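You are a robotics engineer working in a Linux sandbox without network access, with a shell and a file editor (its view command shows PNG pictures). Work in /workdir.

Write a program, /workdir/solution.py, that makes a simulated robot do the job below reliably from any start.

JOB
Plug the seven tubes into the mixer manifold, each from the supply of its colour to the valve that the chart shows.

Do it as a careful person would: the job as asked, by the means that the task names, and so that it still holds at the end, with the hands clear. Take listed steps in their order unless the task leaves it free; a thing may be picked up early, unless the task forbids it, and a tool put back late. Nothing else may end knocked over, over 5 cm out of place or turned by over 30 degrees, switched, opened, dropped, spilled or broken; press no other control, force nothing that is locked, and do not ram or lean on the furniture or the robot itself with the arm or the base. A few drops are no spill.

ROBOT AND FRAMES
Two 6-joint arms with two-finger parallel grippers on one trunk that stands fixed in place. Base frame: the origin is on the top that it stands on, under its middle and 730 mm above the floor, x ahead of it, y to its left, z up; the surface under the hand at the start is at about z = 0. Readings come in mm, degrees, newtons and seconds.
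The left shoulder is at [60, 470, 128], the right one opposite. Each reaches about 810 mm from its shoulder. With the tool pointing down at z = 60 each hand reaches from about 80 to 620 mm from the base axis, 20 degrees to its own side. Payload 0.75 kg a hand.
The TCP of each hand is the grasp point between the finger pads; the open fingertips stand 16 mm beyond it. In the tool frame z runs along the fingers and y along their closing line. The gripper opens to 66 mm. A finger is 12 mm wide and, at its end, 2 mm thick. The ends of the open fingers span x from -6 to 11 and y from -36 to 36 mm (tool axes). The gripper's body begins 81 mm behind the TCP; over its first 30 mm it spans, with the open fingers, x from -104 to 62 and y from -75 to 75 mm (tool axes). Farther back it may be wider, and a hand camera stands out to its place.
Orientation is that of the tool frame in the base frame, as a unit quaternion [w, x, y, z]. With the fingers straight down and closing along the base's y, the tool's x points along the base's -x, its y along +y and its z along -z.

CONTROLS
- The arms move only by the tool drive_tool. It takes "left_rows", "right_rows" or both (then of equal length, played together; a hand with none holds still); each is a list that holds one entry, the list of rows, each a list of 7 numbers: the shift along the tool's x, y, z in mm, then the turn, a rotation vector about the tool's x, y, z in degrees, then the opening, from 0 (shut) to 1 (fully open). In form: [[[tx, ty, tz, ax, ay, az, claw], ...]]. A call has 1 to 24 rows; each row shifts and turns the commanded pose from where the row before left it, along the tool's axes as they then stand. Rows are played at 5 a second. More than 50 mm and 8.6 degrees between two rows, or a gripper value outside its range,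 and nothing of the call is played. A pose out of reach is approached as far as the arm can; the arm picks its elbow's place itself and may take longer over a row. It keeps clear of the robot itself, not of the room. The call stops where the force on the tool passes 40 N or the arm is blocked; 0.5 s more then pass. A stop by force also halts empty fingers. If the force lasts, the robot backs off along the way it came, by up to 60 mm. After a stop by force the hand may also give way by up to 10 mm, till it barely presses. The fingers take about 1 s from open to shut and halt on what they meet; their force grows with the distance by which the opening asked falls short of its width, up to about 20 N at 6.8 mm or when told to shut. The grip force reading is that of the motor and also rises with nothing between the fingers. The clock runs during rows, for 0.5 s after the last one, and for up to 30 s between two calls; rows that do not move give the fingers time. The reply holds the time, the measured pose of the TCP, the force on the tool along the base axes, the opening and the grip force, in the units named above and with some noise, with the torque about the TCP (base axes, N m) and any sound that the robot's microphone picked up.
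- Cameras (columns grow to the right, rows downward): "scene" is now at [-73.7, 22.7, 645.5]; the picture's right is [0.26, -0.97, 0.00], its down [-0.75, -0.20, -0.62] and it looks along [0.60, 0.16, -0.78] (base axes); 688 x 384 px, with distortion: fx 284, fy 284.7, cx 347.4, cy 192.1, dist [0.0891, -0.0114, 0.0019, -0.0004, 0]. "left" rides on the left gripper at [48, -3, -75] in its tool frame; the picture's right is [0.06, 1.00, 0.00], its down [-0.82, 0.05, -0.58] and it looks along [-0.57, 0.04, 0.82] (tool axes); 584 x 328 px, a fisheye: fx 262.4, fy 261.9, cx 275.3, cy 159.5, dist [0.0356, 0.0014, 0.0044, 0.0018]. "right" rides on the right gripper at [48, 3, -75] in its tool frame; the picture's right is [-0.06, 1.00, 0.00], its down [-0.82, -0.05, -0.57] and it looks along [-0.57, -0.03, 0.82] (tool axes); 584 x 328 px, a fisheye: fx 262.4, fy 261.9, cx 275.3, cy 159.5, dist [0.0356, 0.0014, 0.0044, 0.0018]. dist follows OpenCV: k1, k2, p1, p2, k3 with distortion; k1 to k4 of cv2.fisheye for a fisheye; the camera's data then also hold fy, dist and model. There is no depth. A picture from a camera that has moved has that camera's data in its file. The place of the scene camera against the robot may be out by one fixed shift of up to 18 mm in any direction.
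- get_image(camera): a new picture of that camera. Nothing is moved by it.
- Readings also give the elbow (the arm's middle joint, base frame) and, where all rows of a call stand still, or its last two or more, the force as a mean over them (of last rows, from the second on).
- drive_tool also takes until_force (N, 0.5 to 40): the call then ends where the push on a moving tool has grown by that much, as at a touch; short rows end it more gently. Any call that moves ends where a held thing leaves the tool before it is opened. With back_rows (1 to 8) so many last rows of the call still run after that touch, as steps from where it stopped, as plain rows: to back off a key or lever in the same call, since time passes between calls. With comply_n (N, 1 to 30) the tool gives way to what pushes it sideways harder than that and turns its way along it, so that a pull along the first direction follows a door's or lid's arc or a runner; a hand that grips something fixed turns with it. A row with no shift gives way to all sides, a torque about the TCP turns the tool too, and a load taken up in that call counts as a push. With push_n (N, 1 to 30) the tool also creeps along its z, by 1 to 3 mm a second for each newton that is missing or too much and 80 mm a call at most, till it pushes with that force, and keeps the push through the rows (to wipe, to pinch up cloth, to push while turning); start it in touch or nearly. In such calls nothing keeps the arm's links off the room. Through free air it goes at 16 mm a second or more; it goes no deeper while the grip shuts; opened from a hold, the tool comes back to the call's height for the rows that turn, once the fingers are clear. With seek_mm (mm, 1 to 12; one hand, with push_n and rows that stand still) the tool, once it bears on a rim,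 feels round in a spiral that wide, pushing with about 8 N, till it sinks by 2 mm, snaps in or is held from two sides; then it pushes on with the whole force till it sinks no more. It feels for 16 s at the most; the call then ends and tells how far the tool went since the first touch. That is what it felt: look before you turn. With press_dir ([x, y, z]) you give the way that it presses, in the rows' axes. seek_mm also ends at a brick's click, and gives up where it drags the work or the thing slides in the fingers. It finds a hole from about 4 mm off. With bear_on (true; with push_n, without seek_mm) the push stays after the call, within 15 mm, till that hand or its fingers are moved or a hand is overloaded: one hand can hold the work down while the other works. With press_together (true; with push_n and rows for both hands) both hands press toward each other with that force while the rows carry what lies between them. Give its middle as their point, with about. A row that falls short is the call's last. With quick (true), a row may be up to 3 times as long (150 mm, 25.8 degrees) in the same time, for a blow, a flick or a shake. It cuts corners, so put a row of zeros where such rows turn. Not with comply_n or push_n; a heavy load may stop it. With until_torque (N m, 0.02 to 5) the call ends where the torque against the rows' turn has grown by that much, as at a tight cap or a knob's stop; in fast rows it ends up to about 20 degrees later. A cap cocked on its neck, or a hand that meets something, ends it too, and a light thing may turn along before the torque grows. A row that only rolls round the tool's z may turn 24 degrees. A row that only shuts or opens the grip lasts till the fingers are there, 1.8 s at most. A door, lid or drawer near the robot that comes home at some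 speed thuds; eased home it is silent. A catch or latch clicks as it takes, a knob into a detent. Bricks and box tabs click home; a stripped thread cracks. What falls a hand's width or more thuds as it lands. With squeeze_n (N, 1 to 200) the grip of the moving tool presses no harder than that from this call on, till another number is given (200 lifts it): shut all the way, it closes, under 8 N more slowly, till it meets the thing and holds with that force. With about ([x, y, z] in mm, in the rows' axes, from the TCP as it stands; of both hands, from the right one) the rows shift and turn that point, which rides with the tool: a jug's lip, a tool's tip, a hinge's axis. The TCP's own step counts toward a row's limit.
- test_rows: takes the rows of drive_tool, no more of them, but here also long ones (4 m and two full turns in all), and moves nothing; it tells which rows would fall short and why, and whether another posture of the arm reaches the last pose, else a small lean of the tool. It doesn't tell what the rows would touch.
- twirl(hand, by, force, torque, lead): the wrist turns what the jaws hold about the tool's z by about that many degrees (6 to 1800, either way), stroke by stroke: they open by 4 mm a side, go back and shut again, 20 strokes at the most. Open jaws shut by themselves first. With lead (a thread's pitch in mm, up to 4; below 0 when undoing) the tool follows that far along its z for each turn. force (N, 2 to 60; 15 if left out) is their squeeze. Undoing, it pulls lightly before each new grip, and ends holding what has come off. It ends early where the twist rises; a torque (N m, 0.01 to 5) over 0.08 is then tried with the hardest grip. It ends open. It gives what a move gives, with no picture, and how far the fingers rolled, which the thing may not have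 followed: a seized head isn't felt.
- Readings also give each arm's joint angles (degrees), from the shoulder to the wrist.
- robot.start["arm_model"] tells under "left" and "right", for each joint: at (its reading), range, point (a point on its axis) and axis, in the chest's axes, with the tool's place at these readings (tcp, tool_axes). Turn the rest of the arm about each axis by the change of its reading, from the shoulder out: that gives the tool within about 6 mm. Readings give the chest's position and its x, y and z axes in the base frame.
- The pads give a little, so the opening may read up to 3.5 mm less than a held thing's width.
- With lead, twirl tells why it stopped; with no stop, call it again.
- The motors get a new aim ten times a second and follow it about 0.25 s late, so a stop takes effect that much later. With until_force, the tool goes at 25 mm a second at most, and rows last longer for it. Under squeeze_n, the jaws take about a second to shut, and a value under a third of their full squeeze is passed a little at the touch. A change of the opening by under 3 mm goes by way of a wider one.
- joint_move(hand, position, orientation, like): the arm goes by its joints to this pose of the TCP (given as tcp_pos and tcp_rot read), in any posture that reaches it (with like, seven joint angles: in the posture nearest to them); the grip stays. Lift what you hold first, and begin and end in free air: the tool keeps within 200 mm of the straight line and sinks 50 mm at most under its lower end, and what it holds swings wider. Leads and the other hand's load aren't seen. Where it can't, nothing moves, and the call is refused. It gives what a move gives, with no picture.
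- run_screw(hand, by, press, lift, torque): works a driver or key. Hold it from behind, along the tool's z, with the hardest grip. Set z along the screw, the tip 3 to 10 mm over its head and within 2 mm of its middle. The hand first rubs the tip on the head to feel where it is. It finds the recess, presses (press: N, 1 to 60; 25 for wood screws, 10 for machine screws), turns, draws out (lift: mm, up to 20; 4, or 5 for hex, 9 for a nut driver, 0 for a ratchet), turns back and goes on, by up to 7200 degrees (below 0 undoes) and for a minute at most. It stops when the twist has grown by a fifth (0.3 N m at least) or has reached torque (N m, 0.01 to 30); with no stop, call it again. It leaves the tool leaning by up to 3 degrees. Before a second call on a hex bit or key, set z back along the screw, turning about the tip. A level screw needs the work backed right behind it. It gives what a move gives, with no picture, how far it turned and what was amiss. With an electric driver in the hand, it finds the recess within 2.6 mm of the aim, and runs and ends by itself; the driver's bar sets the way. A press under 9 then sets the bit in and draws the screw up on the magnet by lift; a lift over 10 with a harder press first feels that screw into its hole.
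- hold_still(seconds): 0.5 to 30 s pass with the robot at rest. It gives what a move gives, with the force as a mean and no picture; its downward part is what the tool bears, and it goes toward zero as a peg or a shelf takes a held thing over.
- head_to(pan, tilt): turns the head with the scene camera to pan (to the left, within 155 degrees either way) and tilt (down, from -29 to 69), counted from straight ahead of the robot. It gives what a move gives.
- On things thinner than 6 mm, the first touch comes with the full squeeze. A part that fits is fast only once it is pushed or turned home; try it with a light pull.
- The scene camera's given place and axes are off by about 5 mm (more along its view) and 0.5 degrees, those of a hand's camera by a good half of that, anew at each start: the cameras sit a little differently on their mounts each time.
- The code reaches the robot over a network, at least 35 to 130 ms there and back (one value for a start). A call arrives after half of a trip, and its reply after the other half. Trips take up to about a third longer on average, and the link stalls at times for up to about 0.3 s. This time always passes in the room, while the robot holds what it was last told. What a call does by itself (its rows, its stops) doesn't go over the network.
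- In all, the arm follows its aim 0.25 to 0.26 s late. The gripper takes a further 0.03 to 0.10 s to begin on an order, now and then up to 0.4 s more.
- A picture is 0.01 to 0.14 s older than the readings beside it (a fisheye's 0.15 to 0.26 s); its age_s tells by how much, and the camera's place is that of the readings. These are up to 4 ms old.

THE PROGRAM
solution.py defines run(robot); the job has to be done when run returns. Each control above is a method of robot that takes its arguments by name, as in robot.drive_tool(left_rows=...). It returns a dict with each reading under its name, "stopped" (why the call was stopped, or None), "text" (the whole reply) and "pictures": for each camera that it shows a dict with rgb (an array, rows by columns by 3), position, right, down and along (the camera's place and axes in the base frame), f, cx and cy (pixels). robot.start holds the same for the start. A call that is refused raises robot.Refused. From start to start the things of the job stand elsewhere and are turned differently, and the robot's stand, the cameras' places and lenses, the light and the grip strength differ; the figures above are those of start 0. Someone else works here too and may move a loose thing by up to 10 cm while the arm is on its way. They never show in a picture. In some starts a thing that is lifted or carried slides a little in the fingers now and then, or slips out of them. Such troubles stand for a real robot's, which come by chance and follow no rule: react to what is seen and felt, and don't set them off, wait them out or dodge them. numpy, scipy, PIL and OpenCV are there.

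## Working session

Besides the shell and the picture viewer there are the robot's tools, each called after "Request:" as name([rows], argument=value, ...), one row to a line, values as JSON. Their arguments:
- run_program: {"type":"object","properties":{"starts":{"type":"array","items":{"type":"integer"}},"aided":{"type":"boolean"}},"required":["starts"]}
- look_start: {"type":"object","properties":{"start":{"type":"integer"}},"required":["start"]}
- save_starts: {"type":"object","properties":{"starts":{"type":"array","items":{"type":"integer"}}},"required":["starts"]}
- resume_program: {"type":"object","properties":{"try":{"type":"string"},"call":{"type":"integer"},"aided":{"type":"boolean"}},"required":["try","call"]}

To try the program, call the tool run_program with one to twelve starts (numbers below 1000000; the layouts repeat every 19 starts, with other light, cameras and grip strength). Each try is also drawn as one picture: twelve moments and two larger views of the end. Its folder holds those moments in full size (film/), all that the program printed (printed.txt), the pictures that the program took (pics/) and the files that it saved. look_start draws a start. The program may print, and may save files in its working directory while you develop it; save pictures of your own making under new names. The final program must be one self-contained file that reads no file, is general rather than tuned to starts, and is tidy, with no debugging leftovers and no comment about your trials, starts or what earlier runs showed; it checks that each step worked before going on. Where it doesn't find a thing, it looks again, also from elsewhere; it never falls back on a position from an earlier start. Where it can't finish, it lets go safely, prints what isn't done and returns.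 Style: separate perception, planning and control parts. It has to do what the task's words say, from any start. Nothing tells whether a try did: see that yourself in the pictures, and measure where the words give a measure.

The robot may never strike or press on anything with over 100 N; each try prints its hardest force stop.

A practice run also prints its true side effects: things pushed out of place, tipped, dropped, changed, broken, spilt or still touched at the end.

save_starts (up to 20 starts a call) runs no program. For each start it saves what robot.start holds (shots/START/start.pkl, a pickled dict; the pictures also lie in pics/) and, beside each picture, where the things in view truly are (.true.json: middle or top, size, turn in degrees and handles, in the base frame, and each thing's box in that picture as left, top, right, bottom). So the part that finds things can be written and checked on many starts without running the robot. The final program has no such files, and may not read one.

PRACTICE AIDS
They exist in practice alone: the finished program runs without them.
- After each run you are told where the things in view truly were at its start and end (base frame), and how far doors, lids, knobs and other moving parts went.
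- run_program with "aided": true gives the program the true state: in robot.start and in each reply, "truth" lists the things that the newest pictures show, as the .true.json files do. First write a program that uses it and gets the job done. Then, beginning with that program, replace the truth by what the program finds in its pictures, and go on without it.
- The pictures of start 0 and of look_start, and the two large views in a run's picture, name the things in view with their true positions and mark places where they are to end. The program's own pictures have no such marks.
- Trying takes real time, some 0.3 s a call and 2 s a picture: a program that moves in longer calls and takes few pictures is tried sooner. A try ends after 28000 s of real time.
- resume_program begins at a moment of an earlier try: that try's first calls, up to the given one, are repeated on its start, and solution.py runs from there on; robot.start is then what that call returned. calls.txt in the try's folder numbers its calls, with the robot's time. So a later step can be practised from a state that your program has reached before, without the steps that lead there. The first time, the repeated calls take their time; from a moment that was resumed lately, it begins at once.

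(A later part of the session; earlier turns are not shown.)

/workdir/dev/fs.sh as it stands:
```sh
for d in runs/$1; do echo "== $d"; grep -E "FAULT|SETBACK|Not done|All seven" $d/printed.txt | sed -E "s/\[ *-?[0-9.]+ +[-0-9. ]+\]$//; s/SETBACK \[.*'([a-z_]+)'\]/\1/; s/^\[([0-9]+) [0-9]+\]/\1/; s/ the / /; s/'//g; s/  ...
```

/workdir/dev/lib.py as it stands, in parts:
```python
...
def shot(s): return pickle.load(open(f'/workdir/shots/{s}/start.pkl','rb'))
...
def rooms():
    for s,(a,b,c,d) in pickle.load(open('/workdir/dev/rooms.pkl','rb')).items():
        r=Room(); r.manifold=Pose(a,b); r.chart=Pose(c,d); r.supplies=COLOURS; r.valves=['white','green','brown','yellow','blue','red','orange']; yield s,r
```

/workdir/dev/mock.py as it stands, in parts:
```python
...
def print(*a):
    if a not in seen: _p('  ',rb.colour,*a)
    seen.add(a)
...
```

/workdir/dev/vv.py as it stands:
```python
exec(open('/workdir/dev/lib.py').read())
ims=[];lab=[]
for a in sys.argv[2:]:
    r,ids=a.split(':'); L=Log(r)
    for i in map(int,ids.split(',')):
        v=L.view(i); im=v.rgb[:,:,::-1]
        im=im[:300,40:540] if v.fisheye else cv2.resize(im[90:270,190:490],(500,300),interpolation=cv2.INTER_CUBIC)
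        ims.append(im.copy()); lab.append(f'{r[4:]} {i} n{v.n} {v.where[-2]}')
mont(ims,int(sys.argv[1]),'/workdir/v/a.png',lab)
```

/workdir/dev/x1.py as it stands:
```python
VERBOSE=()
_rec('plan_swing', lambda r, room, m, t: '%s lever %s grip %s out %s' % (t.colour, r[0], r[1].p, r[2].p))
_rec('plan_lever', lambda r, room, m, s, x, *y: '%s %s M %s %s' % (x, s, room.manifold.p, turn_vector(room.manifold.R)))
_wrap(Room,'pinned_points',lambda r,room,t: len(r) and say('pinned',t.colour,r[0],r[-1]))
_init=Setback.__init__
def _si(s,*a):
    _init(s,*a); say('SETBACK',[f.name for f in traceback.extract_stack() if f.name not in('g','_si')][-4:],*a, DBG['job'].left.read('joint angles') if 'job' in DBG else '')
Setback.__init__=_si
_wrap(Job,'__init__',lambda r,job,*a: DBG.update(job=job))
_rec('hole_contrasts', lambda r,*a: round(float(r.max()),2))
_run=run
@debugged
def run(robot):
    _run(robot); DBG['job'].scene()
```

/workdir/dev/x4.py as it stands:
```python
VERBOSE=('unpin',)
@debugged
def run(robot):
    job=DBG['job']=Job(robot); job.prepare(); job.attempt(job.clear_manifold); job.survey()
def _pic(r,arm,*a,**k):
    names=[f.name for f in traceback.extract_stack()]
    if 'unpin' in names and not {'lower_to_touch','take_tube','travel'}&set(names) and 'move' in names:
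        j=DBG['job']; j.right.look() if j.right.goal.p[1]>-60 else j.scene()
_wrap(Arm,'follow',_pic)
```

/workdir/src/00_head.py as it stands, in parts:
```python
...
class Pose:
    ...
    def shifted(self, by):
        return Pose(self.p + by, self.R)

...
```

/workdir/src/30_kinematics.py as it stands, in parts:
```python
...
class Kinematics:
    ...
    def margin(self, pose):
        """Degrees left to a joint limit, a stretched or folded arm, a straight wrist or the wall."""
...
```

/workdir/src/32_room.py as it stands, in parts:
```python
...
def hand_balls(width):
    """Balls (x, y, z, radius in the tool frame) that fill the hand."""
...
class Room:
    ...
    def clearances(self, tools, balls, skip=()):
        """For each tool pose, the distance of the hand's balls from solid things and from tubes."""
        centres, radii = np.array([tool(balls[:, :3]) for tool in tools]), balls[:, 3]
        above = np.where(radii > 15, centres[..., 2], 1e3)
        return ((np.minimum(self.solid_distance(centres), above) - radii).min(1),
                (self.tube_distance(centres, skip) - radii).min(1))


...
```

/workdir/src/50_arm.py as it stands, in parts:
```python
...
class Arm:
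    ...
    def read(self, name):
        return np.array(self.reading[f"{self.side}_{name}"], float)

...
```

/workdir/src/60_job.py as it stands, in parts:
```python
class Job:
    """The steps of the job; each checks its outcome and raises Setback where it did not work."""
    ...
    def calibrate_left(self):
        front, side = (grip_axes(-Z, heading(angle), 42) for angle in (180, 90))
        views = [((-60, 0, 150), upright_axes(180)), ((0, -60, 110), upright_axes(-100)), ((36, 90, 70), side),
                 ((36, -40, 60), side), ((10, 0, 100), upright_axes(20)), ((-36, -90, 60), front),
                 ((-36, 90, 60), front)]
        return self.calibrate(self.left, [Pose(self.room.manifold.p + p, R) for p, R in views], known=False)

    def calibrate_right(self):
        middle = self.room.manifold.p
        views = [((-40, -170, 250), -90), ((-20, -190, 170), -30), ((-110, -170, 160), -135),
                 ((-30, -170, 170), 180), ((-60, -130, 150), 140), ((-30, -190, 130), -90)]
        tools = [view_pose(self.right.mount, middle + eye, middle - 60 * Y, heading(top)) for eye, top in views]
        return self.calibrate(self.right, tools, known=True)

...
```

Request:
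run_program(starts=[5,9,11,13,24,6], aided=true)

```text
start 5: the program ran to its end; ended at 1336 s after 867 calls; force stops 0; side effects: none; picture: runs/056_start5/film.png
truly, at the start (base frame, mm): brown tube middle [194.0, 357.0, 6.0]; brown plug middle [82.0, 309.0, 7.0], turned 115.0 degrees; brown plug middle [310.0, 397.0, 7.0], turned 109.0 degrees; white tube middle [284.0, -105.0, 5.0]; white plug middle [162.0, -110.0, 7.0], turned 92.0 degrees; white plug middle [406.0, -101.0, 7.0], turned 92.0 degrees; yellow tube middle [322.0, 554.0, 5.0]; yellow plug middle [201.0, 569.0, 7.0], turned 83.0 degrees; yellow plug middle [443.0, 539.0, 7.0], turned 83.0 degrees; green tube middle [238.0, 20.0, 5.0]; green plug middle [116.0, 35.0, 7.0], turned 83.0 degrees; green plug middle [359.0, 6.0, 7.0], turned 83.0 degrees; orange tube middle [206.0, 354.0, 9.0]; orange plug middle [84.0, 346.0, 8.0], turned 95.0 degrees; orange plug middle [328.0, 357.0, 8.0], turned 90.0 degrees; blue tube middle [281.0, -41.0, 5.0]
truly, at the end (base frame, mm): brown tube middle [275.0, 255.0, 105.0]; brown plug middle [235.0, 220.0, 41.0], turned 121.0 degrees; brown plug middle [313.0, 288.0, 40.0], turned 2.0 degrees; white tube middle [270.0, 272.0, 105.0]; white plug middle [310.0, 251.0, 40.0], turned -134.0 degrees; white plug middle [241.0, 295.0, 41.0], turned -95.0 degrees; yellow tube middle [271.0, 199.0, 106.0]; yellow plug middle [231.0, 182.0, 40.0], turned 152.0 degrees; yellow plug middle [307.0, 213.0, 40.0], turned -46.0 degrees; green tube middle [275.0, 217.0, 103.0]; green plug middle [238.0, 257.0, 40.0], turned -156.0 degrees; green plug middle [303.0, 175.0, 40.0], turned -1.0 degrees; orange tube middle [260.0, 103.0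, 105.0]; orange plug middle [222.0, 69.0, 40.0], turned -143.0 degrees; orange plug middle [299.0, 137.0, 40.0], turned -43.0 degrees; blue tube middle [257.0, 120.0, 105.0]

start 9: the program ran to its end; ended at 1264 s after 815 calls; force stops 0; side effects: none; picture: runs/056_start9/film.png
truly, at the start (base frame, mm): brown tube middle [268.0, 371.0, 5.0]; brown plug middle [147.0, 356.0, 7.0], turned 97.0 degrees; brown plug middle [389.0, 387.0, 7.0], turned 97.0 degrees; white tube middle [457.0, -84.0, 5.0]; white plug middle [335.0, -87.0, 7.0], turned 91.0 degrees; white plug middle [579.0, -81.0, 7.0], turned 91.0 degrees; yellow tube middle [333.0, 509.0, 5.0]; yellow plug middle [211.0, 511.0, 7.0], turned 89.0 degrees; yellow plug middle [455.0, 506.0, 7.0], turned 89.0 degrees; green tube middle [372.0, 9.0, 5.0]; green plug middle [250.0, 3.0, 7.0], turned 93.0 degrees; green plug middle [493.0, 15.0, 7.0], turned 93.0 degrees; orange tube middle [352.0, 402.0, 5.0]; orange plug middle [232.0, 421.0, 7.0], turned 81.0 degrees; orange plug middle [473.0, 384.0, 7.0], turned 81.0 degrees; blue tube middle [266.0, -49.0, 5.0]
truly, at the end (base frame, mm): brown tube middle [356.0, 261.0, 104.0]; brown plug middle [309.0, 235.0, 40.0], turned 136.0 degrees; brown plug middle [399.0, 289.0, 40.0], turned -89.0 degrees; white tube middle [354.0, 281.0, 106.0]; white plug middle [389.0, 253.0, 40.0], turned -133.0 degrees; white plug middle [329.0, 309.0, 40.0], turned -80.0 degrees; yellow tube middle [341.0, 208.0, 106.0]; yellow plug middle [299.0, 199.0, 40.0], turned -133.0 degrees; yellow plug middle [379.0, 216.0, 40.0], turned -44.0 degrees; green tube middle [347.0, 225.0, 103.0]; green plug middle [369.0, 180.0, 40.0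], turned -137.0 degrees; green plug middle [319.0, 272.0, 40.0], turned -46.0 degrees; orange tube middle [316.0, 116.0, 105.0]; orange plug middle [270.0, 89.0, 40.0], turned -105.0 degrees; orange plug middle [358.0, 142.0, 41.0], turned -87.0 degrees; blue tube middle [316.0, 135.0, 106.0]

start 11: the program ran to its end; ended at 1294 s after 844 calls; force stops 0; side effects: none; picture: runs/056_start11/film.png
truly, at the start (base frame, mm): brown tube middle [319.0, 376.0, 5.0]; brown plug middle [221.0, 303.0, 7.0], turned 127.0 degrees; brown plug middle [418.0, 446.0, 7.0], turned 124.0 degrees; white tube middle [451.0, -126.0, 5.0]; white plug middle [334.0, -92.0, 7.0], turned 74.0 degrees; white plug middle [568.0, -160.0, 7.0], turned 74.0 degrees; yellow tube middle [469.0, 476.0, 5.0]; yellow plug middle [347.0, 475.0, 7.0], turned 90.0 degrees; yellow plug middle [591.0, 476.0, 7.0], turned 90.0 degrees; green tube middle [307.0, 13.0, 5.0]; green plug middle [185.0, 16.0, 7.0], turned 89.0 degrees; green plug middle [429.0, 10.0, 7.0], turned 89.0 degrees; orange tube middle [353.0, 419.0, 9.0]; orange plug middle [264.0, 502.0, 7.0], turned -134.0 degrees; orange plug middle [449.0, 345.0, 7.0], turned -126.0 degrees; blue tube middle [297.0, -42.0, 5.0]
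truly, at the end (base frame, mm): brown tube middle [371.0, 271.0, 104.0]; brown plug middle [334.0, 232.0, 40.0], turned -175.0 degrees; brown plug middle [405.0, 309.0, 40.0], turned -43.0 degrees; white tube middle [365.0, 289.0, 105.0]; white plug middle [406.0, 271.0, 40.0], turned 180.0 degrees; white plug middle [332.0, 308.0, 40.0], turned -34.0 degrees; yellow tube middle [372.0, 215.0, 106.0]; yellow plug middle [335.0, 194.0, 40.0], turned 172.0 degrees; yellow plug middle [406.0, 233.0, 40.0], turned -43.0 degrees; green tube middle [374.0, 233.0, 103.0]; green plug middle [407.0, 195.0, 40.0], turned 136.0 degrees; green plug middle [333.0, 270.0, 41.0], turned 44.0 degrees; orange tube middle [373.0, 116.0, 106.0]; orange plug middle [338.0, 80.0, 40.0], turned 137.0 degrees; orange plug middle [407.0, 156.0, 40.0], turned 48.0 degrees; blue tube middle [369.0, 134.0, 105.0]

start 13: the program ran to its end; ended at 1309 s after 858 calls; force stops 0; side effects: none; picture: runs/056_start13/film.png
truly, at the start (base frame, mm): brown tube middle [363.0, 417.0, 5.0]; brown plug middle [241.0, 416.0, 7.0], turned 90.0 degrees; brown plug middle [485.0, 418.0, 7.0], turned 90.0 degrees; white tube middle [324.0, -92.0, 5.0]; white plug middle [202.0, -94.0, 7.0], turned 91.0 degrees; white plug middle [446.0, -90.0, 7.0], turned 91.0 degrees; yellow tube middle [306.0, 489.0, 5.0]; yellow plug middle [187.0, 460.0, 7.0], turned 104.0 degrees; yellow plug middle [424.0, 518.0, 7.0], turned 104.0 degrees; green tube middle [476.0, -20.0, 8.0]; green plug middle [355.0, -27.0, 8.0], turned 92.0 degrees; green plug middle [598.0, -14.0, 7.0], turned 93.0 degrees; orange tube middle [337.0, 346.0, 5.0]; orange plug middle [217.0, 323.0, 7.0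], turned 101.0 degrees; orange plug middle [456.0, 370.0, 7.0], turned 101.0 degrees; blue tube middle [326.0, 11.0, 5.0]
truly, at the end (base frame, mm): brown tube middle [363.0, 270.0, 105.0]; brown plug middle [330.0, 228.0, 41.0], turned -148.0 degrees; brown plug middle [394.0, 311.0, 40.0], turned -44.0 degrees; white tube middle [357.0, 287.0, 105.0]; white plug middle [398.0, 273.0, 40.0], turned -179.0 degrees; white plug middle [322.0, 303.0, 40.0], turned -16.0 degrees; yellow tube middle [370.0, 214.0, 106.0]; yellow plug middle [334.0, 190.0, 40.0], turned 150.0 degrees; yellow plug middle [402.0, 235.0, 40.0], turned 1.0 degrees; green tube middle [369.0, 231.0, 103.0]; green plug middle [406.0, 198.0, 40.0], turned -135.0 degrees; green plug middle [326.0, 266.0, 40.0], turned -46.0 degrees; orange tube middle [378.0, 120.0, 105.0]; orange plug middle [410.0, 159.0, 40.0], turned -178.0 degrees; orange plug middle [346.0, 77.0, 40.0], turned -11.0 degrees; blue tube middle [373.0, 134.0, 105.0]

start 24: the program ran to its end; ended at 1253 s after 817 calls; force stops 0; side effects: none; picture: runs/056_start24/film.png
truly, at the start (base frame, mm): brown tube middle [194.0, 357.0, 6.0]; brown plug middle [82.0, 309.0, 7.0], turned 115.0 degrees; brown plug middle [310.0, 397.0, 7.0], turned 109.0 degrees; white tube middle [284.0, -105.0, 5.0]; white plug middle [162.0, -110.0, 7.0], turned 92.0 degrees; white plug middle [406.0, -101.0, 7.0], turned 92.0 degrees; yellow tube middle [322.0, 554.0, 5.0]; yellow plug middle [201.0, 569.0, 7.0], turned 83.0 degrees; yellow plug middle [443.0, 539.0, 7.0], turned 83.0 degrees; green tube middle [238.0, 20.0, 5.0]; green plug middle [116.0, 35.0, 7.0], turned 83.0 degrees; green plug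 middle [359.0, 6.0, 7.0], turned 83.0 degrees; orange tube middle [206.0, 354.0, 9.0]; orange plug middle [84.0, 346.0, 8.0], turned 95.0 degrees; orange plug middle [328.0, 357.0, 8.0], turned 90.0 degrees; blue tube middle [281.0, -41.0, 5.0]
truly, at the end (base frame, mm): brown tube middle [275.0, 256.0, 105.0]; brown plug middle [235.0, 220.0, 41.0], turned 136.0 degrees; brown plug middle [313.0, 289.0, 40.0], turned 3.0 degrees; white tube middle [270.0, 272.0, 105.0]; white plug middle [310.0, 251.0, 40.0], turned -134.0 degrees; white plug middle [241.0, 295.0, 40.0], turned -102.0 degrees; yellow tube middle [270.0, 198.0, 106.0]; yellow plug middle [231.0, 182.0, 40.0], turned -120.0 degrees; yellow plug middle [307.0, 213.0, 40.0], turned -45.0 degrees; green tube middle [274.0, 217.0, 103.0]; green plug middle [238.0, 257.0, 41.0], turned -161.0 degrees; green plug middle [303.0, 175.0, 40.0], turned -1.0 degrees; orange tube middle [261.0, 104.0, 105.0]; orange plug middle [222.0, 69.0, 40.0], turned -143.0 degrees; orange plug middle [299.0, 137.0, 40.0], turned -41.0 degrees; blue tube middle [261.0, 119.0, 105.0]

start 6: the program ran to its end; ended at 66 s after 33 calls; force stops 0; side effects: none; picture: runs/056_start6/film.png
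truly, at the start (base frame, mm): brown tube middle [385.0, 415.0, 5.0]; brown plug middle [263.0, 415.0, 7.0], turned 90.0 degrees; brown plug middle [507.0, 415.0, 7.0], turned 90.0 degrees; white tube middle [422.0, -111.0, 5.0]; white plug middle [301.0, -96.0, 7.0], turned 83.0 degrees; white plug middle [543.0, -127.0, 7.0], turned 83.0 degrees; yellow tube middle [307.0, 477.0, 5.0]; yellow plug middle [191.0, 438.0, 7.0], turned 108.0 degrees; yellow plug middle [423.0, 514.0, 7.0], turned 108.0 degrees; green tube middle [358.0, -5.0, 5.0]; green plug middle [236.0, -7.0, 7.0], turned 91.0 degrees; green plug middle [480.0, -3.0, 7.0], turned 91.0 degrees; orange tube middle [388.0, 354.0, 5.0]; orange plug middle [266.0, 348.0, 7.0], turned 92.0 degrees; orange plug middle [510.0, 359.0, 7.0], turned 92.0 degrees; blue tube middle [463.0, -74.0, 5.0]
truly, at the end (base frame, mm): brown tube middle [385.0, 415.0, 5.0]; brown plug middle [263.0, 415.0, 7.0], turned 90.0 degrees; brown plug middle [507.0, 415.0, 7.0], turned 90.0 degrees; white tube middle [422.0, -111.0, 5.0]; white plug middle [301.0, -96.0, 7.0], turned 83.0 degrees; white plug middle [543.0, -127.0, 7.0], turned 83.0 degrees; yellow tube middle [307.0, 477.0, 5.0]; yellow plug middle [191.0, 438.0, 7.0], turned 108.0 degrees; yellow plug middle [423.0, 514.0, 7.0], turned 108.0 degrees; green tube middle [358.0, -5.0, 5.0]; green plug middle [236.0, -7.0, 7.0], turned 91.0 degrees; green plug middle [480.0, -3.0, 7.0], turned 91.0 degrees; orange tube middle [388.0, 354.0, 5.0]; orange plug middle [266.0, 348.0, 7.0], turned 92.0 degrees; orange plug middle [510.0, 359.0, 7.0], turned 92.0 degrees; blue tube middle [463.0, -74.0, 5.0]
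```

```bash
cd /workdir; bash dev/fs.sh '056*'; head -22 runs/056_start6/printed.txt | cut -c1-200; cat src/31_calibration.py; python3 dev/vv.py 3 056_start6:8,9,10,11,12 2>&1 | tail -1
```

```text
== runs/056_start11
251 FAULT (raise, 0.68);259 orange plug slipped ;306 FAULT (raise, 0.62);313 orange plug slipped ;638 FAULT (raise, 0.55);645 white plug slipped ;All seven tubes;
== runs/056_start13
273 FAULT (raise, 0.86);281 orange plug slipped ;510 FAULT (raise, 0.88);518 yellow plug slipped ;565 FAULT (raise, 0.61);573 yellow plug slipped ;All seven tubes;
== runs/056_start24
158 FAULT (raise, 0.87);166 blue plug slipped ;388 FAULT (raise, 0.6);396 green plug slipped ;442 FAULT (raise, 0.74);450 green plug slipped ;All seven tubes;
== runs/056_start5
186 FAULT (raise, 0.95);194 blue plug slipped ;241 FAULT (raise, 0.69);249 blue plug slipped ;294 take_plug fingers missed the blue plug ;497 FAULT (raise, 0.7);505 green plug slipped ;All seven tubes;
== runs/056_start6
31 calibrate right arm could not be measured against the manifold ;Not done: brown supply, brown valve, white supply, white valve, yellow supply, yellow valve, green supply, green valve, orange sup;
== runs/056_start9
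576 FAULT (raise, 0.67);584 brown plug slipped ;631 FAULT (raise, 0.82);639 brown plug slipped ;686 FAULT (raise, 0.67);694 brown plug slipped ;All seven tubes;
[9 11] track_manifold (1, '[-16.6  -3.8  -2.7] [-2.8  3.7  3. ]')
[11 15] track_manifold (2, '[-1.1 -2.4  0.1] [-0.3 -0.6  0. ]')
[13 18] track_manifold (3, '[-0.7 -0.2 -0.2] [ 0.1 -0.2  0.2]')
[15 20] track_manifold (4, '[ 0.2 -0.   0.2] [ 0.1  0.1 -0. ]')
[18 30] track_manifold (5, '[-0.3  0.1 -0.2] [-0.1  0.2  0. ]')
[18 30] cal [ 0.   0.2 -0.1 -4.  -0.8 -1.2] [ 48.   -5.5 -75.2] [435.9 195.6  32.3] [0.3 0.5 0.2 0.3 0.2]
[20 33] track_manifold (6, '[ 0.4 -0.8  0.6] [-0.  -0.2  0. ]')
[20 33] cal [ 0.   0.1  0.1 -3.9 -0.9 -1.2] [ 48.   -5.5 -75.3] [435.3 195.6  32.5] [0.4 0.4 0.3 0.5 0.4 0.4]
[22 35] track_manifold (7, '[-0.6 -0.1 -0.1] [ 0.1  0.1 -0. ]')
[22 35] cal [ 0.   0.1  0.1 -3.9 -0.8 -1.2] [ 48.   -5.5 -75.2] [435.3 195.5  32.6] [0.4 0.5 0.3 0.5 0.4 0.5 0.3]
[26 48] track_manifold (8, '[-9.5 -9.3 -0.9] [-0.  -1.1  0.2]')
[29 56] track_manifold (9, '[ -8.2 -10.3  -2.7] [ 0.9 -0.9 -0.7]')
[31 61] track_manifold (10, '[-7.8 -9.9 -0.6] [ 0.3 -0.8 -0.7]')
[31 61] SETBACK ['prepare', 'calibrate_arms', 'calibrate_right', 'calibrate'] the right arm could not be measured against the manifold [ -2.8 -24.2   0.   93.4   4.2 110.6  -1.7]
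Setback: the right arm could not be measured against the manifold.
Not done: brown supply, brown valve, white supply, white valve, yellow supply, yellow valve, green supply, green valve, orange supply, orange valve, blue supply, blue valve, red supply, red valve.
[33 66] real 65.39602661132812
                                                                                                                                                                                                        


def calibrate(model, mount, sightings, manifold, known):
    """Joint offsets, camera mount and manifold pose that agree best with the sightings.

    A sighting is the joint readings and the camera's pose against the manifold. With known,
    the manifold's pose is trusted.
    """
    trust = np.array([1.0 if known else 0.2, 0.4, 0.4, 3, 3, 3] + [2.5] * 3 + [0.25] * 3
                     + ([3, 3, 1, 0.4, 0.4, 0.5] if known else [20, 20, 1, 0.5, 0.5, 3]))

    def unpack(x):
        return (x[:6], Pose(x[6:9], turn_by(x[9:12])) * mount,
                Pose(manifold.p + x[12:15], turn_by(x[15:]) @ manifold.R))

    def misfits(x):
        offsets, camera, board = unpack(x)
        errors = [(board * seen * camera.inverse()).inverse() * model.pose(q + offsets) for q, seen in sightings]
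        return np.array([np.append(e.p, 3 * turn_vector(e.R)) for e in errors])

    x = least_squares(lambda x: np.append(misfits(x) / 0.3, x / trust), np.zeros(18), loss="soft_l1", f_scale=2).x
    return (*unpack(x), length(misfits(x)))


def waist_offsets(shoulders, manifolds):
    """An arm cannot see how far its waist is off; these two turns make the arms agree on the manifold."""
    left, right = (np.cross(Z, manifold.p - shoulder)[:2] for shoulder, manifold in zip(shoulders, manifolds))
    return np.degrees(np.linalg.solve(np.column_stack([left, -right]), (manifolds[1].p - manifolds[0].p)[:2]))
IndexError: list index out of range
```

```bash
cd /workdir && cat > dev/t78.py <<'E'
exec(open('dev/lib.py').read())
class Rb: start=shot(0); Refused=KeyError; get_image=lambda s,camera: s.start
for s,room in rooms():
    if s>=19: continue
    out=[]
    for d in ((0,0,0),(12,12,0),(-12,12,0)):
        J=Job(Rb()); vars(J.room).update(vars(room)); J.room.manifold=room.manifold.shifted(np.array(d,float)); J.room.chart=room.chart.shifted(np.array(d,float))
        J.calibrate=lambda arm,tools,known: [round(arm.model.margin(t)) for t in tools]+[round(J.room.clearances(tools,hand_balls(66))[0].min())]
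        out.append(J.calibrate_left()+J.calibrate_right())
    o=np.min(out,axis=0); print(s,room.manifold.p[:2].round(),o[:8],o[8:])
E
python3 dev/t78.py; sed -n '/def margin/,/def torques/p' src/30_kinematics.py
```

```text
0 [396. 173.] [22 35 19 26 29 34 11 47] [-14  33  20 -14  28  23  43]
1 [351. 178.] [17 31 18 23 25 32  5 47] [-14  33  27  16  33  31  43]
2 [395. 190.] [20 33 18 25 27 32  9 47] [-14  35   9 -14  25  14  43]
4 [370. 188.] [18 31 18 24 25 31  6 47] [-14  34  18  -1  29  23  43]
5 [276. 175.] [10 26 15 18 19 31 -1 43] [-14  34  38  36  25  39  43]
6 [430. 190.] [23 35 19 26 30 33 13 47] [-14  31 -14 -14  11  -8  43]
7 [381. 199.] [17 31 18 23 25 30  6 47] [-14  35   7 -14  25  13  43]
8 [340. 198.] [13 27 17 21 22 28  1 46] [-14  35  19  10  31  25  43]
9 [337. 195.] [14 28 17 21 22 29  1 47] [-14  35  21  13  32  27  43]
10 [390. 187.] [20 33 18 25 27 32  8 47] [-14  34  13 -14  26  17  43]
11 [365. 190.] [17 30 18 23 25 31  5 47] [-14  34  18   0  29  23  43]
13 [372. 199.] [17 30 18 23 24 29  5 47] [-14  36  10 -14  26  16  43]
14 [341. 186.] [15 29 17 22 23 30  3 47] [-14  34  25  16  33  30  43]
15 [387. 197.] [18 31 18 24 26 30  7 47] [-14  35   6 -14  24  12  43]
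17 [429. 180.] [24 34 19 27 31 35 13 47] [-14  34   3 -14  18   6  43]
18 [374. 185.] [18 32 18 24 26 32  7 47] [-14  34  19  -2  29  23  43]
    def margin(self, pose):
        """Degrees left to a joint limit, a stretched or folded arm, a straight wrist or the wall."""
        q = self.joints(pose)
        elbow = self.shoulder + self.lengths[0] * np.sin(np.radians(q[1])) * heading(self.sense * q[0])
        wrist = pose.p - self.lengths[2] * pose.R[:, 2]
        return min((q - self.limits[:, 0]).min(), (self.limits[:, 1] - q).min(), q[2] - self.crank - 15, 162 - q[2],
                   q[4] - 10, (SIDE_WALL - 60 - elbow[1]) / 5, (length(level(wrist - self.shoulder)) - 60) / 3)


def grip_axes(pin, side, slant):
    """Tool axes for a plug whose pin points along pin, with the hand slanted toward side."""
    pin = unit(pin)
    side = unit(side - np.dot(side, pin) * pin)
    c, s = np.cos(np.radians(slant)), np.sin(np.radians(slant))
    z, x = c * pin - s * side, -s * pin - c * side
    return np.column_stack([x, np.cross(z, x), z])


def upright_axes(camera_bearing, lean=0.0):
    """Fingers down, the camera on the given side of them; they lean toward it by lean."""
    return turn(Z, camera_bearing) @ turn(Y, -lean) @ np.diag([1.0, -1.0, -1.0])
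```

```bash
cd /workdir && cat src/60_job.py
```

```text
class Job:
    """The steps of the job; each checks its outcome and raises Setback where it did not work."""

    def __init__(self, robot):
        self.robot, self.room = robot, Room()
        self.left, self.right = (Arm(robot, side, self.room) for side in ("left", "right"))
        self.left.other, self.right.other = self.right, self.left
        self.scene_fix = Pose(np.zeros(3), np.eye(3))
        self.bounds, self.setbacks = None, 0

    # ---- Getting to know the bench ----

    def park(self, arm):
        """Brings the hand up, out of the scene camera's view of the work."""
        rest = Pose(np.array([280.0, 480, 330] if arm is self.left else [190.0, -330, 300]), upright_axes(180))
        if length(arm.goal.p - rest.p) < 15:
            return
        if self.room.chart is None:
            arm.move(Pose(np.array([arm.goal.p[0], max(arm.goal.p[1], rest.p[1]), rest.p[2]]), arm.goal.R), rest)
        else:
            arm.travel(rest)

    def scene(self):
        view = View(self.robot.get_image(camera="scene")["pictures"]["scene"])
        view.pose = self.scene_fix * view.pose
        return view

    def prepare(self):
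        """Finds the manifold, reads the chart and measures the arms."""
        room = self.room
        self.park(self.right)
        self.park(self.left)
        for pan, tilt in ((20, 53), (10, 48), (32, 48), (-10, 53)):
            self.robot.head_to(pan=pan, tilt=tilt)
            self.robot.hold_still(seconds=0.5)
            view = self.scene()
            manifold, chart = find_manifold(view), read_chart(view)
            if manifold and chart:
                break
        else:
            raise Setback("the manifold and its chart were not found")
        room.supplies, room.valves = name_colours(ring_colours(view, manifold)[SUPPLY]), chart[1]
        room.manifold, room.chart = Pose(level(manifold.p, MANIFOLD_HEIGHT), manifold.R), chart[0]
        self.calibrate_arms()
        R = turn(Z, bearing(room.manifold.R[:, 0]) - bearing(manifold.R[:, 0]))
        self.scene_fix = Pose(room.manifold.p - R @ manifold.p, R)
        view.pose = self.scene_fix * view.pose
        room.chart, room.home = (read_chart(view) or chart)[0], room.manifold.p

    def calibrate_arms(self):
        arms = self.left, self.right
        turns = waist_offsets([arm.model.shoulder for arm in arms], [self.calibrate_left(), self.calibrate_right()])
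        for arm, angle in zip(arms, turns):
            arm.correct(arm.offsets + arm.model.sense * angle * np.eye(6)[0])
        self.room.manifold = self.room.manifold.swung(self.left.model.shoulder, turns[0])

    def calibrate_left(self):
        front, side = (grip_axes(-Z, heading(angle), 42) for angle in (180, 90))
        views = [((-60, 0, 150), upright_axes(180)), ((0, -60, 110), upright_axes(-100)), ((36, 90, 70), side),
                 ((36, -40, 60), side), ((10, 0, 100), upright_axes(20)), ((-36, -90, 60), front),
                 ((-36, 90, 60), front)]
        return self.calibrate(self.left, [Pose(self.room.manifold.p + p, R) for p, R in views], known=False)

    def calibrate_right(self):
        middle = self.room.manifold.p
        views = [((-40, -170, 250), -90), ((-20, -190, 170), -30), ((-110, -170, 160), -135),
                 ((-30, -170, 170), 180), ((-60, -130, 150), 140), ((-30, -190, 130), -90)]
        tools = [view_pose(self.right.mount, middle + eye, middle - 60 * Y, heading(top)) for eye, top in views]
        return self.calibrate(self.right, tools, known=True)

    def calibrate(self, arm, tools, known):
        """Finds where the arm truly is from how its camera sees the manifold; returns the manifold's pose."""
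        room, mount, first, sightings = self.room, arm.mount, self.room.manifold, []
        if not known:
            first = Pose(first.p, turn(Z, bearing(first.R[:, 0])))
        for tool in tools:
            if arm.model.margin(tool) < 0:
                continue
            arm.travel(tool)
            view = arm.look()
            seen = track_manifold(view, room.manifold, room.supplies, (), 21 if len(sightings) > 2 else 45)
            if seen:
                sightings.append((arm.model.joints(arm.reported), seen.inverse() * view.pose))
                offsets, arm.mount, manifold, misfits = calibrate(arm.model, mount, sightings, first, known)
                arm.correct(offsets)
                room.manifold = first if known else manifold
        if len(sightings) < 4 or np.median(misfits) > 2:
            raise Setback(f"the {arm.side} arm could not be measured against the manifold")
        self.park(arm)
        return manifold

    def sight_manifold(self, view, reach=6):
        room = self.room
        seen = track_manifold(view, room.manifold, room.supplies, room.plugged, reach)
        if seen:
            room.manifold = seen
        elif shifted_manifold(self.scene(), room.manifold):
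            raise Setback("the manifold is not where it was")

    def overview(self):
        """A scene picture; if it shows that the manifold has moved, the left hand looks where to."""
        view = self.scene()
        moved = shifted_manifold(view, self.room.manifold)
        if moved is None:
            return view
        self.relocate(moved)
        return self.scene()

    def relocate(self, guess):
        self.room.move_manifold(guess)
        for view in self.look_at(self.left, guess.p, 240, [0]):
            self.sight_manifold(view, reach=21)
        self.park(self.left)

    def survey(self):
        """Finds the loose tubes in the scene picture."""
        room = self.room
        self.park(self.left)
        self.park(self.right)
        view = self.overview()
        found = [find_tube(view, colour, room.manifold, room.chart, room.whereabouts(colour))
                 for colour in COLOURS if colour not in room.plugged.values()]
        tubes = {tube.colour: tube for tube in found if tube}
        room.courses.update({colour: tube.points for colour, tube in tubes.items()})
        if self.bounds is None:
            points = np.vstack(list(room.courses.values()))[:, :2]
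            self.bounds = points.min(0) - 30, points.max(0) + 30
        return tubes

    def search(self, colour):
        """Looks with the hands for a tube that the scene picture does not show."""
        room = self.room
        for place in room.manifold([(0, 260, 0), (-180, 0, 0), (0, -260, 0)]):
            arm = self.nearer_arm(place)
            views = self.look_at(arm, place, 300, [0, 180], lead=40)
            self.park(arm)
            for view in views:
                if tube := find_tube(view, colour, room.manifold, room.chart, room.whereabouts(colour)):
                    return tube
        raise Setback(f"the {colour} tube was not found")

    def nearer_arm(self, point):
        return min(self.left, self.right, key=lambda arm: length(arm.model.shoulder - point))

    def look_at(self, arm, target, height, tops, lead=0.0):
        """Two views of target side by side; each setback in a row brings another point of view."""
        views, arm.opening = [], 66.0
        aside = 12 * min(self.setbacks, 4) * heading(140 * self.setbacks)
        for tool in plan_views(self.room, arm, target + aside, height, tops, lead):
            arm.travel(tool)
            views.append(arm.look())
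        return views

    def look_along(self, arm, frame):
        self.park(arm.other)
        return self.look_at(arm, frame.p, 260, bearing(frame.R[:, 0]) + np.array([0, 180]), lead=40)

    # ---- Laying a tube out ----

    def clear_manifold(self):
        """Takes away the loose tubes that lie on the manifold or under it."""
        for _ in range(12):
            tubes = self.survey()
            overlaps = {colour: tube.seen[self.room.footprint_distance(tube.points) < 2.5]
                        for colour, tube in tubes.items()}
            in_the_way = [colour for colour in tubes if len(overlaps[colour])]
            if not in_the_way:
                return
            self.attempt(self.shift, max(in_the_way, key=lambda colour: overlaps[colour].sum()), tubes)

    def lay_out(self, colour):
        """Brings the tube to the table in front of the manifold; returns its frame there."""
        for _ in range(6):
            tubes = self.survey()
            if colour not in tubes:
                tubes[colour] = self.search(colour)
            if lies_at(tubes[colour], plan_stage(self.room, colour)):
                return tubes[colour].frame
            if place := self.shift(colour, tubes, aside=False):
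                return place
        raise Setback(f"the {colour} tube could not be freed")

    def shift(self, colour, tubes, aside=True):
        """Lays the tube out, and returns that place, or aside; a tube that is not free is only freed."""
        room, tube = self.room, tubes[colour]
        arm = self.nearer_arm(tube.frame.p)
        views = self.look_along(arm, tube.frame)
        close = [other for other in tubes.values() if length(other.points[:, None] - tube.points).min() < 70]
        traced = {other.colour: trace_tube(views, other.colour, other.frame, room.manifold, room.chart,
                                           room.highest(other.colour)) for other in close}
        tube = traced[colour]
        if tube is None:
            raise Setback(f"the {colour} tube is not where it was")
        room.courses.update({name: other.points for name, other in traced.items() if other})
        on_top = [name for name, other in traced.items() if other and name != colour and lies_on(other, tube, views)]
        if on_top:
            self.shift(on_top[0], {name: tubes[name] for name in tubes if name != colour})
        elif len(room.pinned_points(tube)):
            self.unpin(views, tube)
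        elif aside:
            self.carry(arm, tube, plan_aside(room, tube, self.bounds))
        else:
            return self.carry(arm, tube, plan_stage(room, colour))
        return None

    def carry(self, arm, tube, place):
        """Lifts a loose tube clear of everything and sets it down at place."""
        (grip, up, over, release), overhang = plan_carry(self.room, arm.model, tube, place)
        with self.gripping(arm, TUBE_OPENING + 10) as way:
            self.take_tube(arm, tube, grip, TUBE_OPENING)
            way.extend([grip, up])
            arm.move(up, step=15)
            self.room.carried.add(tube.colour)
            arm.travel(over, drooping_balls(grip, overhang), step=20)
            arm.move(release, step=12)
            if arm.width < 2:
                raise Setback(f"the {tube.colour} tube slipped out of the fingers")
            self.room.courses[tube.colour] = (release * grip.inverse())(tube.points)
        return place

    def unpin(self, views, tube):
        """Frees a tube from under the manifold; pulling it against that weight would kink it."""
        under = self.room.pinned_points(tube)
        end, side = np.sign(under[:, :2].mean(0))
        depth = MANIFOLD_HALF[1] - (side * under[:, 1]).min()
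        if depth < 20 and np.ptp(under[:, 0]) < 1.5 * MANIFOLD_HALF[0]:
            self.slide_off(-25 * end, side, depth + 13)
        elif side < 0:
            self.swing_out(straightened(views, tube))
        else:
            raise Setback(f"the {tube.colour} tube lies too far under the manifold")

    def swing_out(self, tube):
        lever, grip, out = plan_swing(self.room, self.left.model, tube)
        self.park(self.right)
        with self.gripping(self.left, PLUG_OPENING):
            self.take_tube(self.left, tube, grip, PLUG_OPENING)
            with self.levered_up(self.right, -1, *lever):
                self.left.move(out, step=5)

    def slide_off(self, lever, side, distance):
        """Lets one end of the manifold ride on a fingertip, which slides along the table."""
        room, arm = self.room, self.left if side > 0 else self.right
        inward = -side * unit(level(room.manifold.R[:, 1]))
        distance = min(distance, 45 - (room.manifold.p - room.home) @ inward)
        if distance < 5:
            raise Setback("the manifold cannot be moved any farther")
        self.stand_clear()
        with self.levered_up(arm, side, lever):
            start, gone, force = arm.goal, 0.0, 6
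            while gone < distance and force < 30:
                arm.follow([start.shifted((gone + 4) * inward)], force=force * inward + 7 * Z)
                before, gone = gone, (arm.pose(LOWER_TIP) - start(LOWER_TIP)) @ inward
                force += 2 * (gone < before + 2)
            room.move_manifold(room.manifold.shifted(gone * inward))
        self.relocate(shifted_manifold(self.scene(), room.manifold) or room.manifold)

    @contextlib.contextmanager
    def levered_up(self, arm, side, x, yaw=0):
        """Raises one end of the manifold by twisting a fingertip that stands on the table under it."""
        lever = plan_lever(self.room, arm.model, side, x, yaw)
        inward, twist = unit(level(lever.R[:, 2])), Pose(np.zeros(3), np.eye(3)).swung(LOWER_TIP - 5 * X, 40)
        way_in = 14 * inward / np.cos(np.radians(yaw))
        ready = lever.shifted(4 * Z - way_in)
        arm.opening = 66.0
        arm.travel(ready.backed(40))
        arm.approach(ready, step=5)
        arm.lower_to_touch(8)
        try:
            for part in np.diff([0, *np.linspace(0.5, 1, 8)]):
                arm.move(arm.goal.shifted(part * way_in), step=2, force=4 * inward)
                if arm.read("contact_force") @ inward < -10:
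                    break
            arm.move(arm.goal * twist, step=4, force=4 * inward)
            yield
            arm.move(arm.goal * twist.inverse(), step=4)
        finally:
            arm.move(arm.goal.shifted(-40 * inward), arm.goal.shifted(40 * Z - 50 * inward), step=4)
        self.park(arm)

    def take_tube(self, arm, tube, grip, opening):
        arm.opening = opening
        arm.travel(grip.backed(50))
        if not still_there(arm.look(), tube, grip(FINGERTIP)):
            raise Setback(f"the {tube.colour} tube has moved")
        arm.approach(grip.backed(18), step=12)
        arm.approach(grip.shifted(1.5 * Z), step=5)
        arm.lower_to_touch(4)
        if not 2 < arm.grip(1.0) < opening - 11:
            raise Setback(f"the fingers missed the {tube.colour} tube")
        self.room.courses.pop(tube.colour, None)

    @contextlib.contextmanager
    def gripping(self, arm, opening):
        """Ends with the hand open and drawn back; after a setback its load first goes back its way."""
        way = []
        try:
            yield way
        except Setback:
            if way and arm.width > 2:
                reached = np.argmin([length(pose.p - arm.goal.p) for pose in way])
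                with contextlib.suppress(Setback):
                    arm.move(*(pose.shifted(8 * Z) for pose in way[reached::-1]), step=15)
            raise
        finally:
            arm.grip(opening)
            arm.move(arm.goal.backed(50), step=12)

    # ---- Plugging ----

    def plug_supply(self, colour):
        """Lays the tube out and puts its first plug into the supply of its colour."""
        arm, room = self.left, self.room
        place = self.lay_out(colour)
        views = self.look_along(arm, place)
        tube = trace_tube(views, colour, place, room.manifold, room.chart)
        if tube is None or length(tube.frame.p - place.p) > 40:
            raise Setback(f"the {colour} tube is not where it was laid")
        room.courses[colour] = tube.points
        plug = self.hover(colour, views, find_lying_plug(views, tube), Z, TABLE_GRIP)
        socket = room.socket_of(colour, SUPPLY)
        with self.gripping(arm, PLUG_OPENING) as way:
            held = self.take_plug(colour, plug, TABLE_GRIP)
            seat = room.seat(socket)
            side, path = plan_way(room, arm.model, colour, seat, held, range(45, 95, 5),
                                  partial(plan_raise, arm.model, held, arm.goal * held, seat))
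            way.extend([arm.goal, *path])
            arm.follow(way)
            self.insert(colour, held, socket, side)
        room.courses[colour] = bent_tube(seat, Pose(level(seat.p, 45) - 165 * X, plug_axes(-X - Z)))

    def plug_valve(self, colour):
        """Puts the free plug of a tube that stands in its supply into its valve."""
        arm, room = self.left, self.room
        supply, socket = room.seat(room.socket_of(colour, SUPPLY)), room.socket_of(colour, VALVE)
        views, plug = self.find_free_plug(colour, supply)
        side = plan_hanging_grip(room, arm.model, colour, plug, supply)
        if side is None:
            raise Setback(f"the free {colour} plug is out of reach")
        plug = self.hover(colour, views, plug, side, AIR_GRIP)
        with self.gripping(arm, PLUG_OPENING) as way:
            held = self.take_plug(colour, plug, AIR_GRIP)
            seat = room.seat(socket)
            side, path = plan_way(room, arm.model, colour, seat, held, (180, 170, 190, 200, 210, 220),
                                  partial(plan_arch, arm.model, held, arm.goal * held, supply, seat))
            way.extend([arm.goal, *path])
            arm.follow(way)
            self.insert(colour, held, socket, side)
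        room.courses[colour] = bent_tube(supply, seat)

    def find_free_plug(self, colour, supply):
        """Follows a tube from its supply as seen from afar; returns close views of its plug, and its pose."""
        arm, room = self.left, self.room
        tops = np.array([-40, 0, 40])
        views = [self.overview(), *self.look_at(arm, level(supply.p - 80 * X, 70), 260, tops)]
        course = trace_standing_tube(views, colour, supply, room.solid_distance)
        if course is None:
            raise Setback(f"the {colour} tube was not seen at its supply")
        room.courses[colour] = course
        views = self.look_at(arm, course[-1], 190, bearing(supply.p - course[-1]) + tops)
        plug = find_hanging_plug(views, colour, course, room.solid_distance)
        if plug is None:
            raise Setback(f"the free {colour} plug was not found")
        room.courses[colour] = bent_tube(supply, plug)
        return views, plug

    def hover(self, colour, views, plug, side, grip):
        """Goes near a plug and returns its pose as seen from there, with x toward the hand."""
        arm = self.left
        tool = grip_in_reach(arm.model, Pose(plug.p, plug_axes(plug.R[:, 2], side)), grip)
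        arm.opening = PLUG_OPENING + 10
        arm.travel(tool.backed(70))
        arm.move(tool.backed(40), rest=1)
        view = arm.look()
        plug = refit_plug(views + [view], colour, plug)
        if plug_scores([view], colour, plug.p[None], plug.R[None], gap=1.0)[0] < 0.35:
            raise Setback(f"the {colour} plug has moved")
        return Pose(plug.p, plug_axes(plug.R[:, 2], side))

    def take_plug(self, colour, plug, grip):
        """Returns the plug's pose in the tool frame."""
        arm, tool = self.left, grip_in_reach(self.left.model, plug, grip)
        arm.opening = PLUG_OPENING
        arm.approach(tool.backed(10), step=8)
        arm.approach(tool, step=4)
        if not 11 < arm.grip(0.0) < 17:
            raise Setback(f"the fingers missed the {colour} plug")
        held = arm.pose.inverse() * plug
        return self.see_held(colour, Pose(held.p * [1, 0, 1], plug_axes(held.R[:, 2] * [1, 0, 1], -X)), arm.look())

    def see_held(self, colour, guess, view):
        if self.left.width < 11:
            raise Setback(f"the {colour} plug slipped out of the fingers")
        held, _ = find_held_plug([view.riding(self.left.mount)], colour, guess)
        if abs(held.p[0]) > 5:
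            raise Setback(f"the {colour} plug sits badly in the fingers")
        return held

    def insert(self, colour, held, socket, side):
        """Aims the held plug at the socket by eye, feels that it enters, and presses it home."""
        arm, room = self.left, self.room

        def tool_at(height, aside=0.0):
            seat = room.seat(socket)
            pin = seat.R[:, 2]
            middle = seat.p - (height + PIN_TIP - BODY_HALF) * pin + aside * heading(side)
            return Pose(middle, plug_axes(pin, heading(side))) * held.inverse()

        def tip_height():
            return room.manifold.local((arm.pose * held)(PIN_TIP * Z))[2]

        def look():
            view = arm.look()
            self.sight_manifold(view)
            return self.see_held(colour, held, view)

        def enter(aside):
            """Lowers the pin into the hole; returns how hard other tubes hold the hand up."""
            tip = held(PIN_TIP * Z)
            for height in (10, 6, 4, 3, 2.5):
                arm.approach(tool_at(height, aside), 3.1, tip)
                if height < 5 and length(level(arm.error(tip))) < 0.6:
                    break
            drag = np.clip(arm.read("contact_force")[2] - 4, 0, 6)
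            arm.approach(tool_at(-5, aside), 2.5, tip)
            return drag

        def clicks_in(aside, drag):
            for force in (2, 4, 6, 9, 12, 14, 16, 18, 20, 22):
                if arm.read("contact_force")[2] > (8.5 + drag if tip_height() > -5.5 else 27):
                    return False
                if "snap" in arm.follow([tool_at(max(tip_height() - 3, -15), aside)], force=-(force + drag) * Z):
                    return True
            return False

        arm.move(arm.goal)
        held = look()
        for aside in (0, 0, 2, -2, 0):
            arm.approach(tool_at(16), step=8)
            held = look()
            if clicks_in(aside, enter(aside)):
                room.plugged[socket] = colour
                arm.move(arm.pose)
                return
            arm.move(tool_at(25), step=5)
        raise Setback(f"the {colour} plug did not click in")

    # ---- The whole job ----

    def connect(self, colour):
        for _ in range(9):
            if self.room.socket_of(colour, VALVE) not in self.room.plugged:
                self.attempt(self.plug_next_end, colour)

    def plug_next_end(self, colour):
        if self.setbacks and self.room.plugged:
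            self.inspect()
        if self.room.socket_of(colour, SUPPLY) in self.room.plugged:
            self.plug_valve(colour)
        else:
            self.plug_supply(colour)

    def attempt(self, step, *arguments):
        """Runs a step; a refused call or a picture that gives nothing to reckon with is a setback too."""
        try:
            step(*arguments)
            self.setbacks = 0
        except (Setback, self.robot.Refused, ValueError, LookupError, cv2.error) as setback:
            self.setbacks += 1
            print(f"Setback: {setback}.")
            self.stand_clear()

    def stand_clear(self):
        for arm in sorted((self.left, self.right), key=lambda arm: abs(arm.goal.p[1] - 100)):
            with contextlib.suppress(Setback, self.robot.Refused):
                self.park(arm)

    def inspect(self):
        """Counts as open again each socket whose hole can be seen."""
        room = self.room
        views = [self.overview(), *self.look_at(self.left, room.manifold(-70 * X), 250, [0])]
        contrasts = np.max([hole_contrasts(view, room.manifold) for view in views], axis=0)
        room.plugged = {socket: colour for socket, colour in room.plugged.items() if contrasts[socket] < 0.5}

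    def open_ends(self):
        room = self.room
        return [f"{colour} {name}" for colour in COLOURS for row, name in ((SUPPLY, "supply"), (VALVE, "valve"))
                if not room.plugged or room.socket_of(colour, row) not in room.plugged]

    def work(self):
        self.prepare()
        for _ in range(3):
            self.attempt(self.clear_manifold)
            for colour in self.room.supplies[::-1]:
                self.connect(colour)
            self.attempt(self.inspect)
            if not self.open_ends():
                break


def run(robot):
    job = Job(robot)
    job.attempt(job.work)
    job.stand_clear()
    open_ends = job.open_ends()
    print(f"Not done: {', '.join(open_ends)}." if open_ends else "All seven tubes are plugged in as the chart shows.")
```

```bash
cd /workdir && cat dev/t78.py && cat dev/b4.sh && cat dev/build.sh && wc -l src/*.py
```

```text
exec(open('dev/lib.py').read())
class Rb: start=shot(0); Refused=KeyError; get_image=lambda s,camera: s.start
for s,room in rooms():
    if s>=19: continue
    out=[]
    for d in ((0,0,0),(12,12,0),(-12,12,0)):
        J=Job(Rb()); vars(J.room).update(vars(room)); J.room.manifold=room.manifold.shifted(np.array(d,float)); J.room.chart=room.chart.shifted(np.array(d,float))
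        J.calibrate=lambda arm,tools,known: [round(arm.model.margin(t)) for t in tools]+[round(J.room.clearances(tools,hand_balls(66))[0].min())]
        out.append(J.calibrate_left()+J.calibrate_right())
    o=np.min(out,axis=0); print(s,room.manifold.p[:2].round(),o[:8],o[8:])
cd /workdir; bash dev/build.sh dev/dbg.py dev/x1.py dev/x4.py; sed -i 's/for _ in range(12):/for _ in range(%s):/' solution.py; sed -i "s/range(%s)/range(${1:-4})/" solution.py
#!/bin/bash
# build.sh [extra files...] : src + extras -> solution.py
cd /workdir; cat src/*.py "$@" > solution.py; python3 -m py_compile solution.py && wc -l solution.py
  146 src/00_head.py
  114 src/10_camera.py
  143 src/11_manifold.py
   32 src/12_chart.py
  131 src/13_tubes.py
  198 src/14_plug.py
   66 src/30_kinematics.py
   28 src/31_calibration.py
  171 src/32_room.py
  264 src/33_grips.py
  127 src/50_arm.py
  508 src/60_job.py
 1928 total
```

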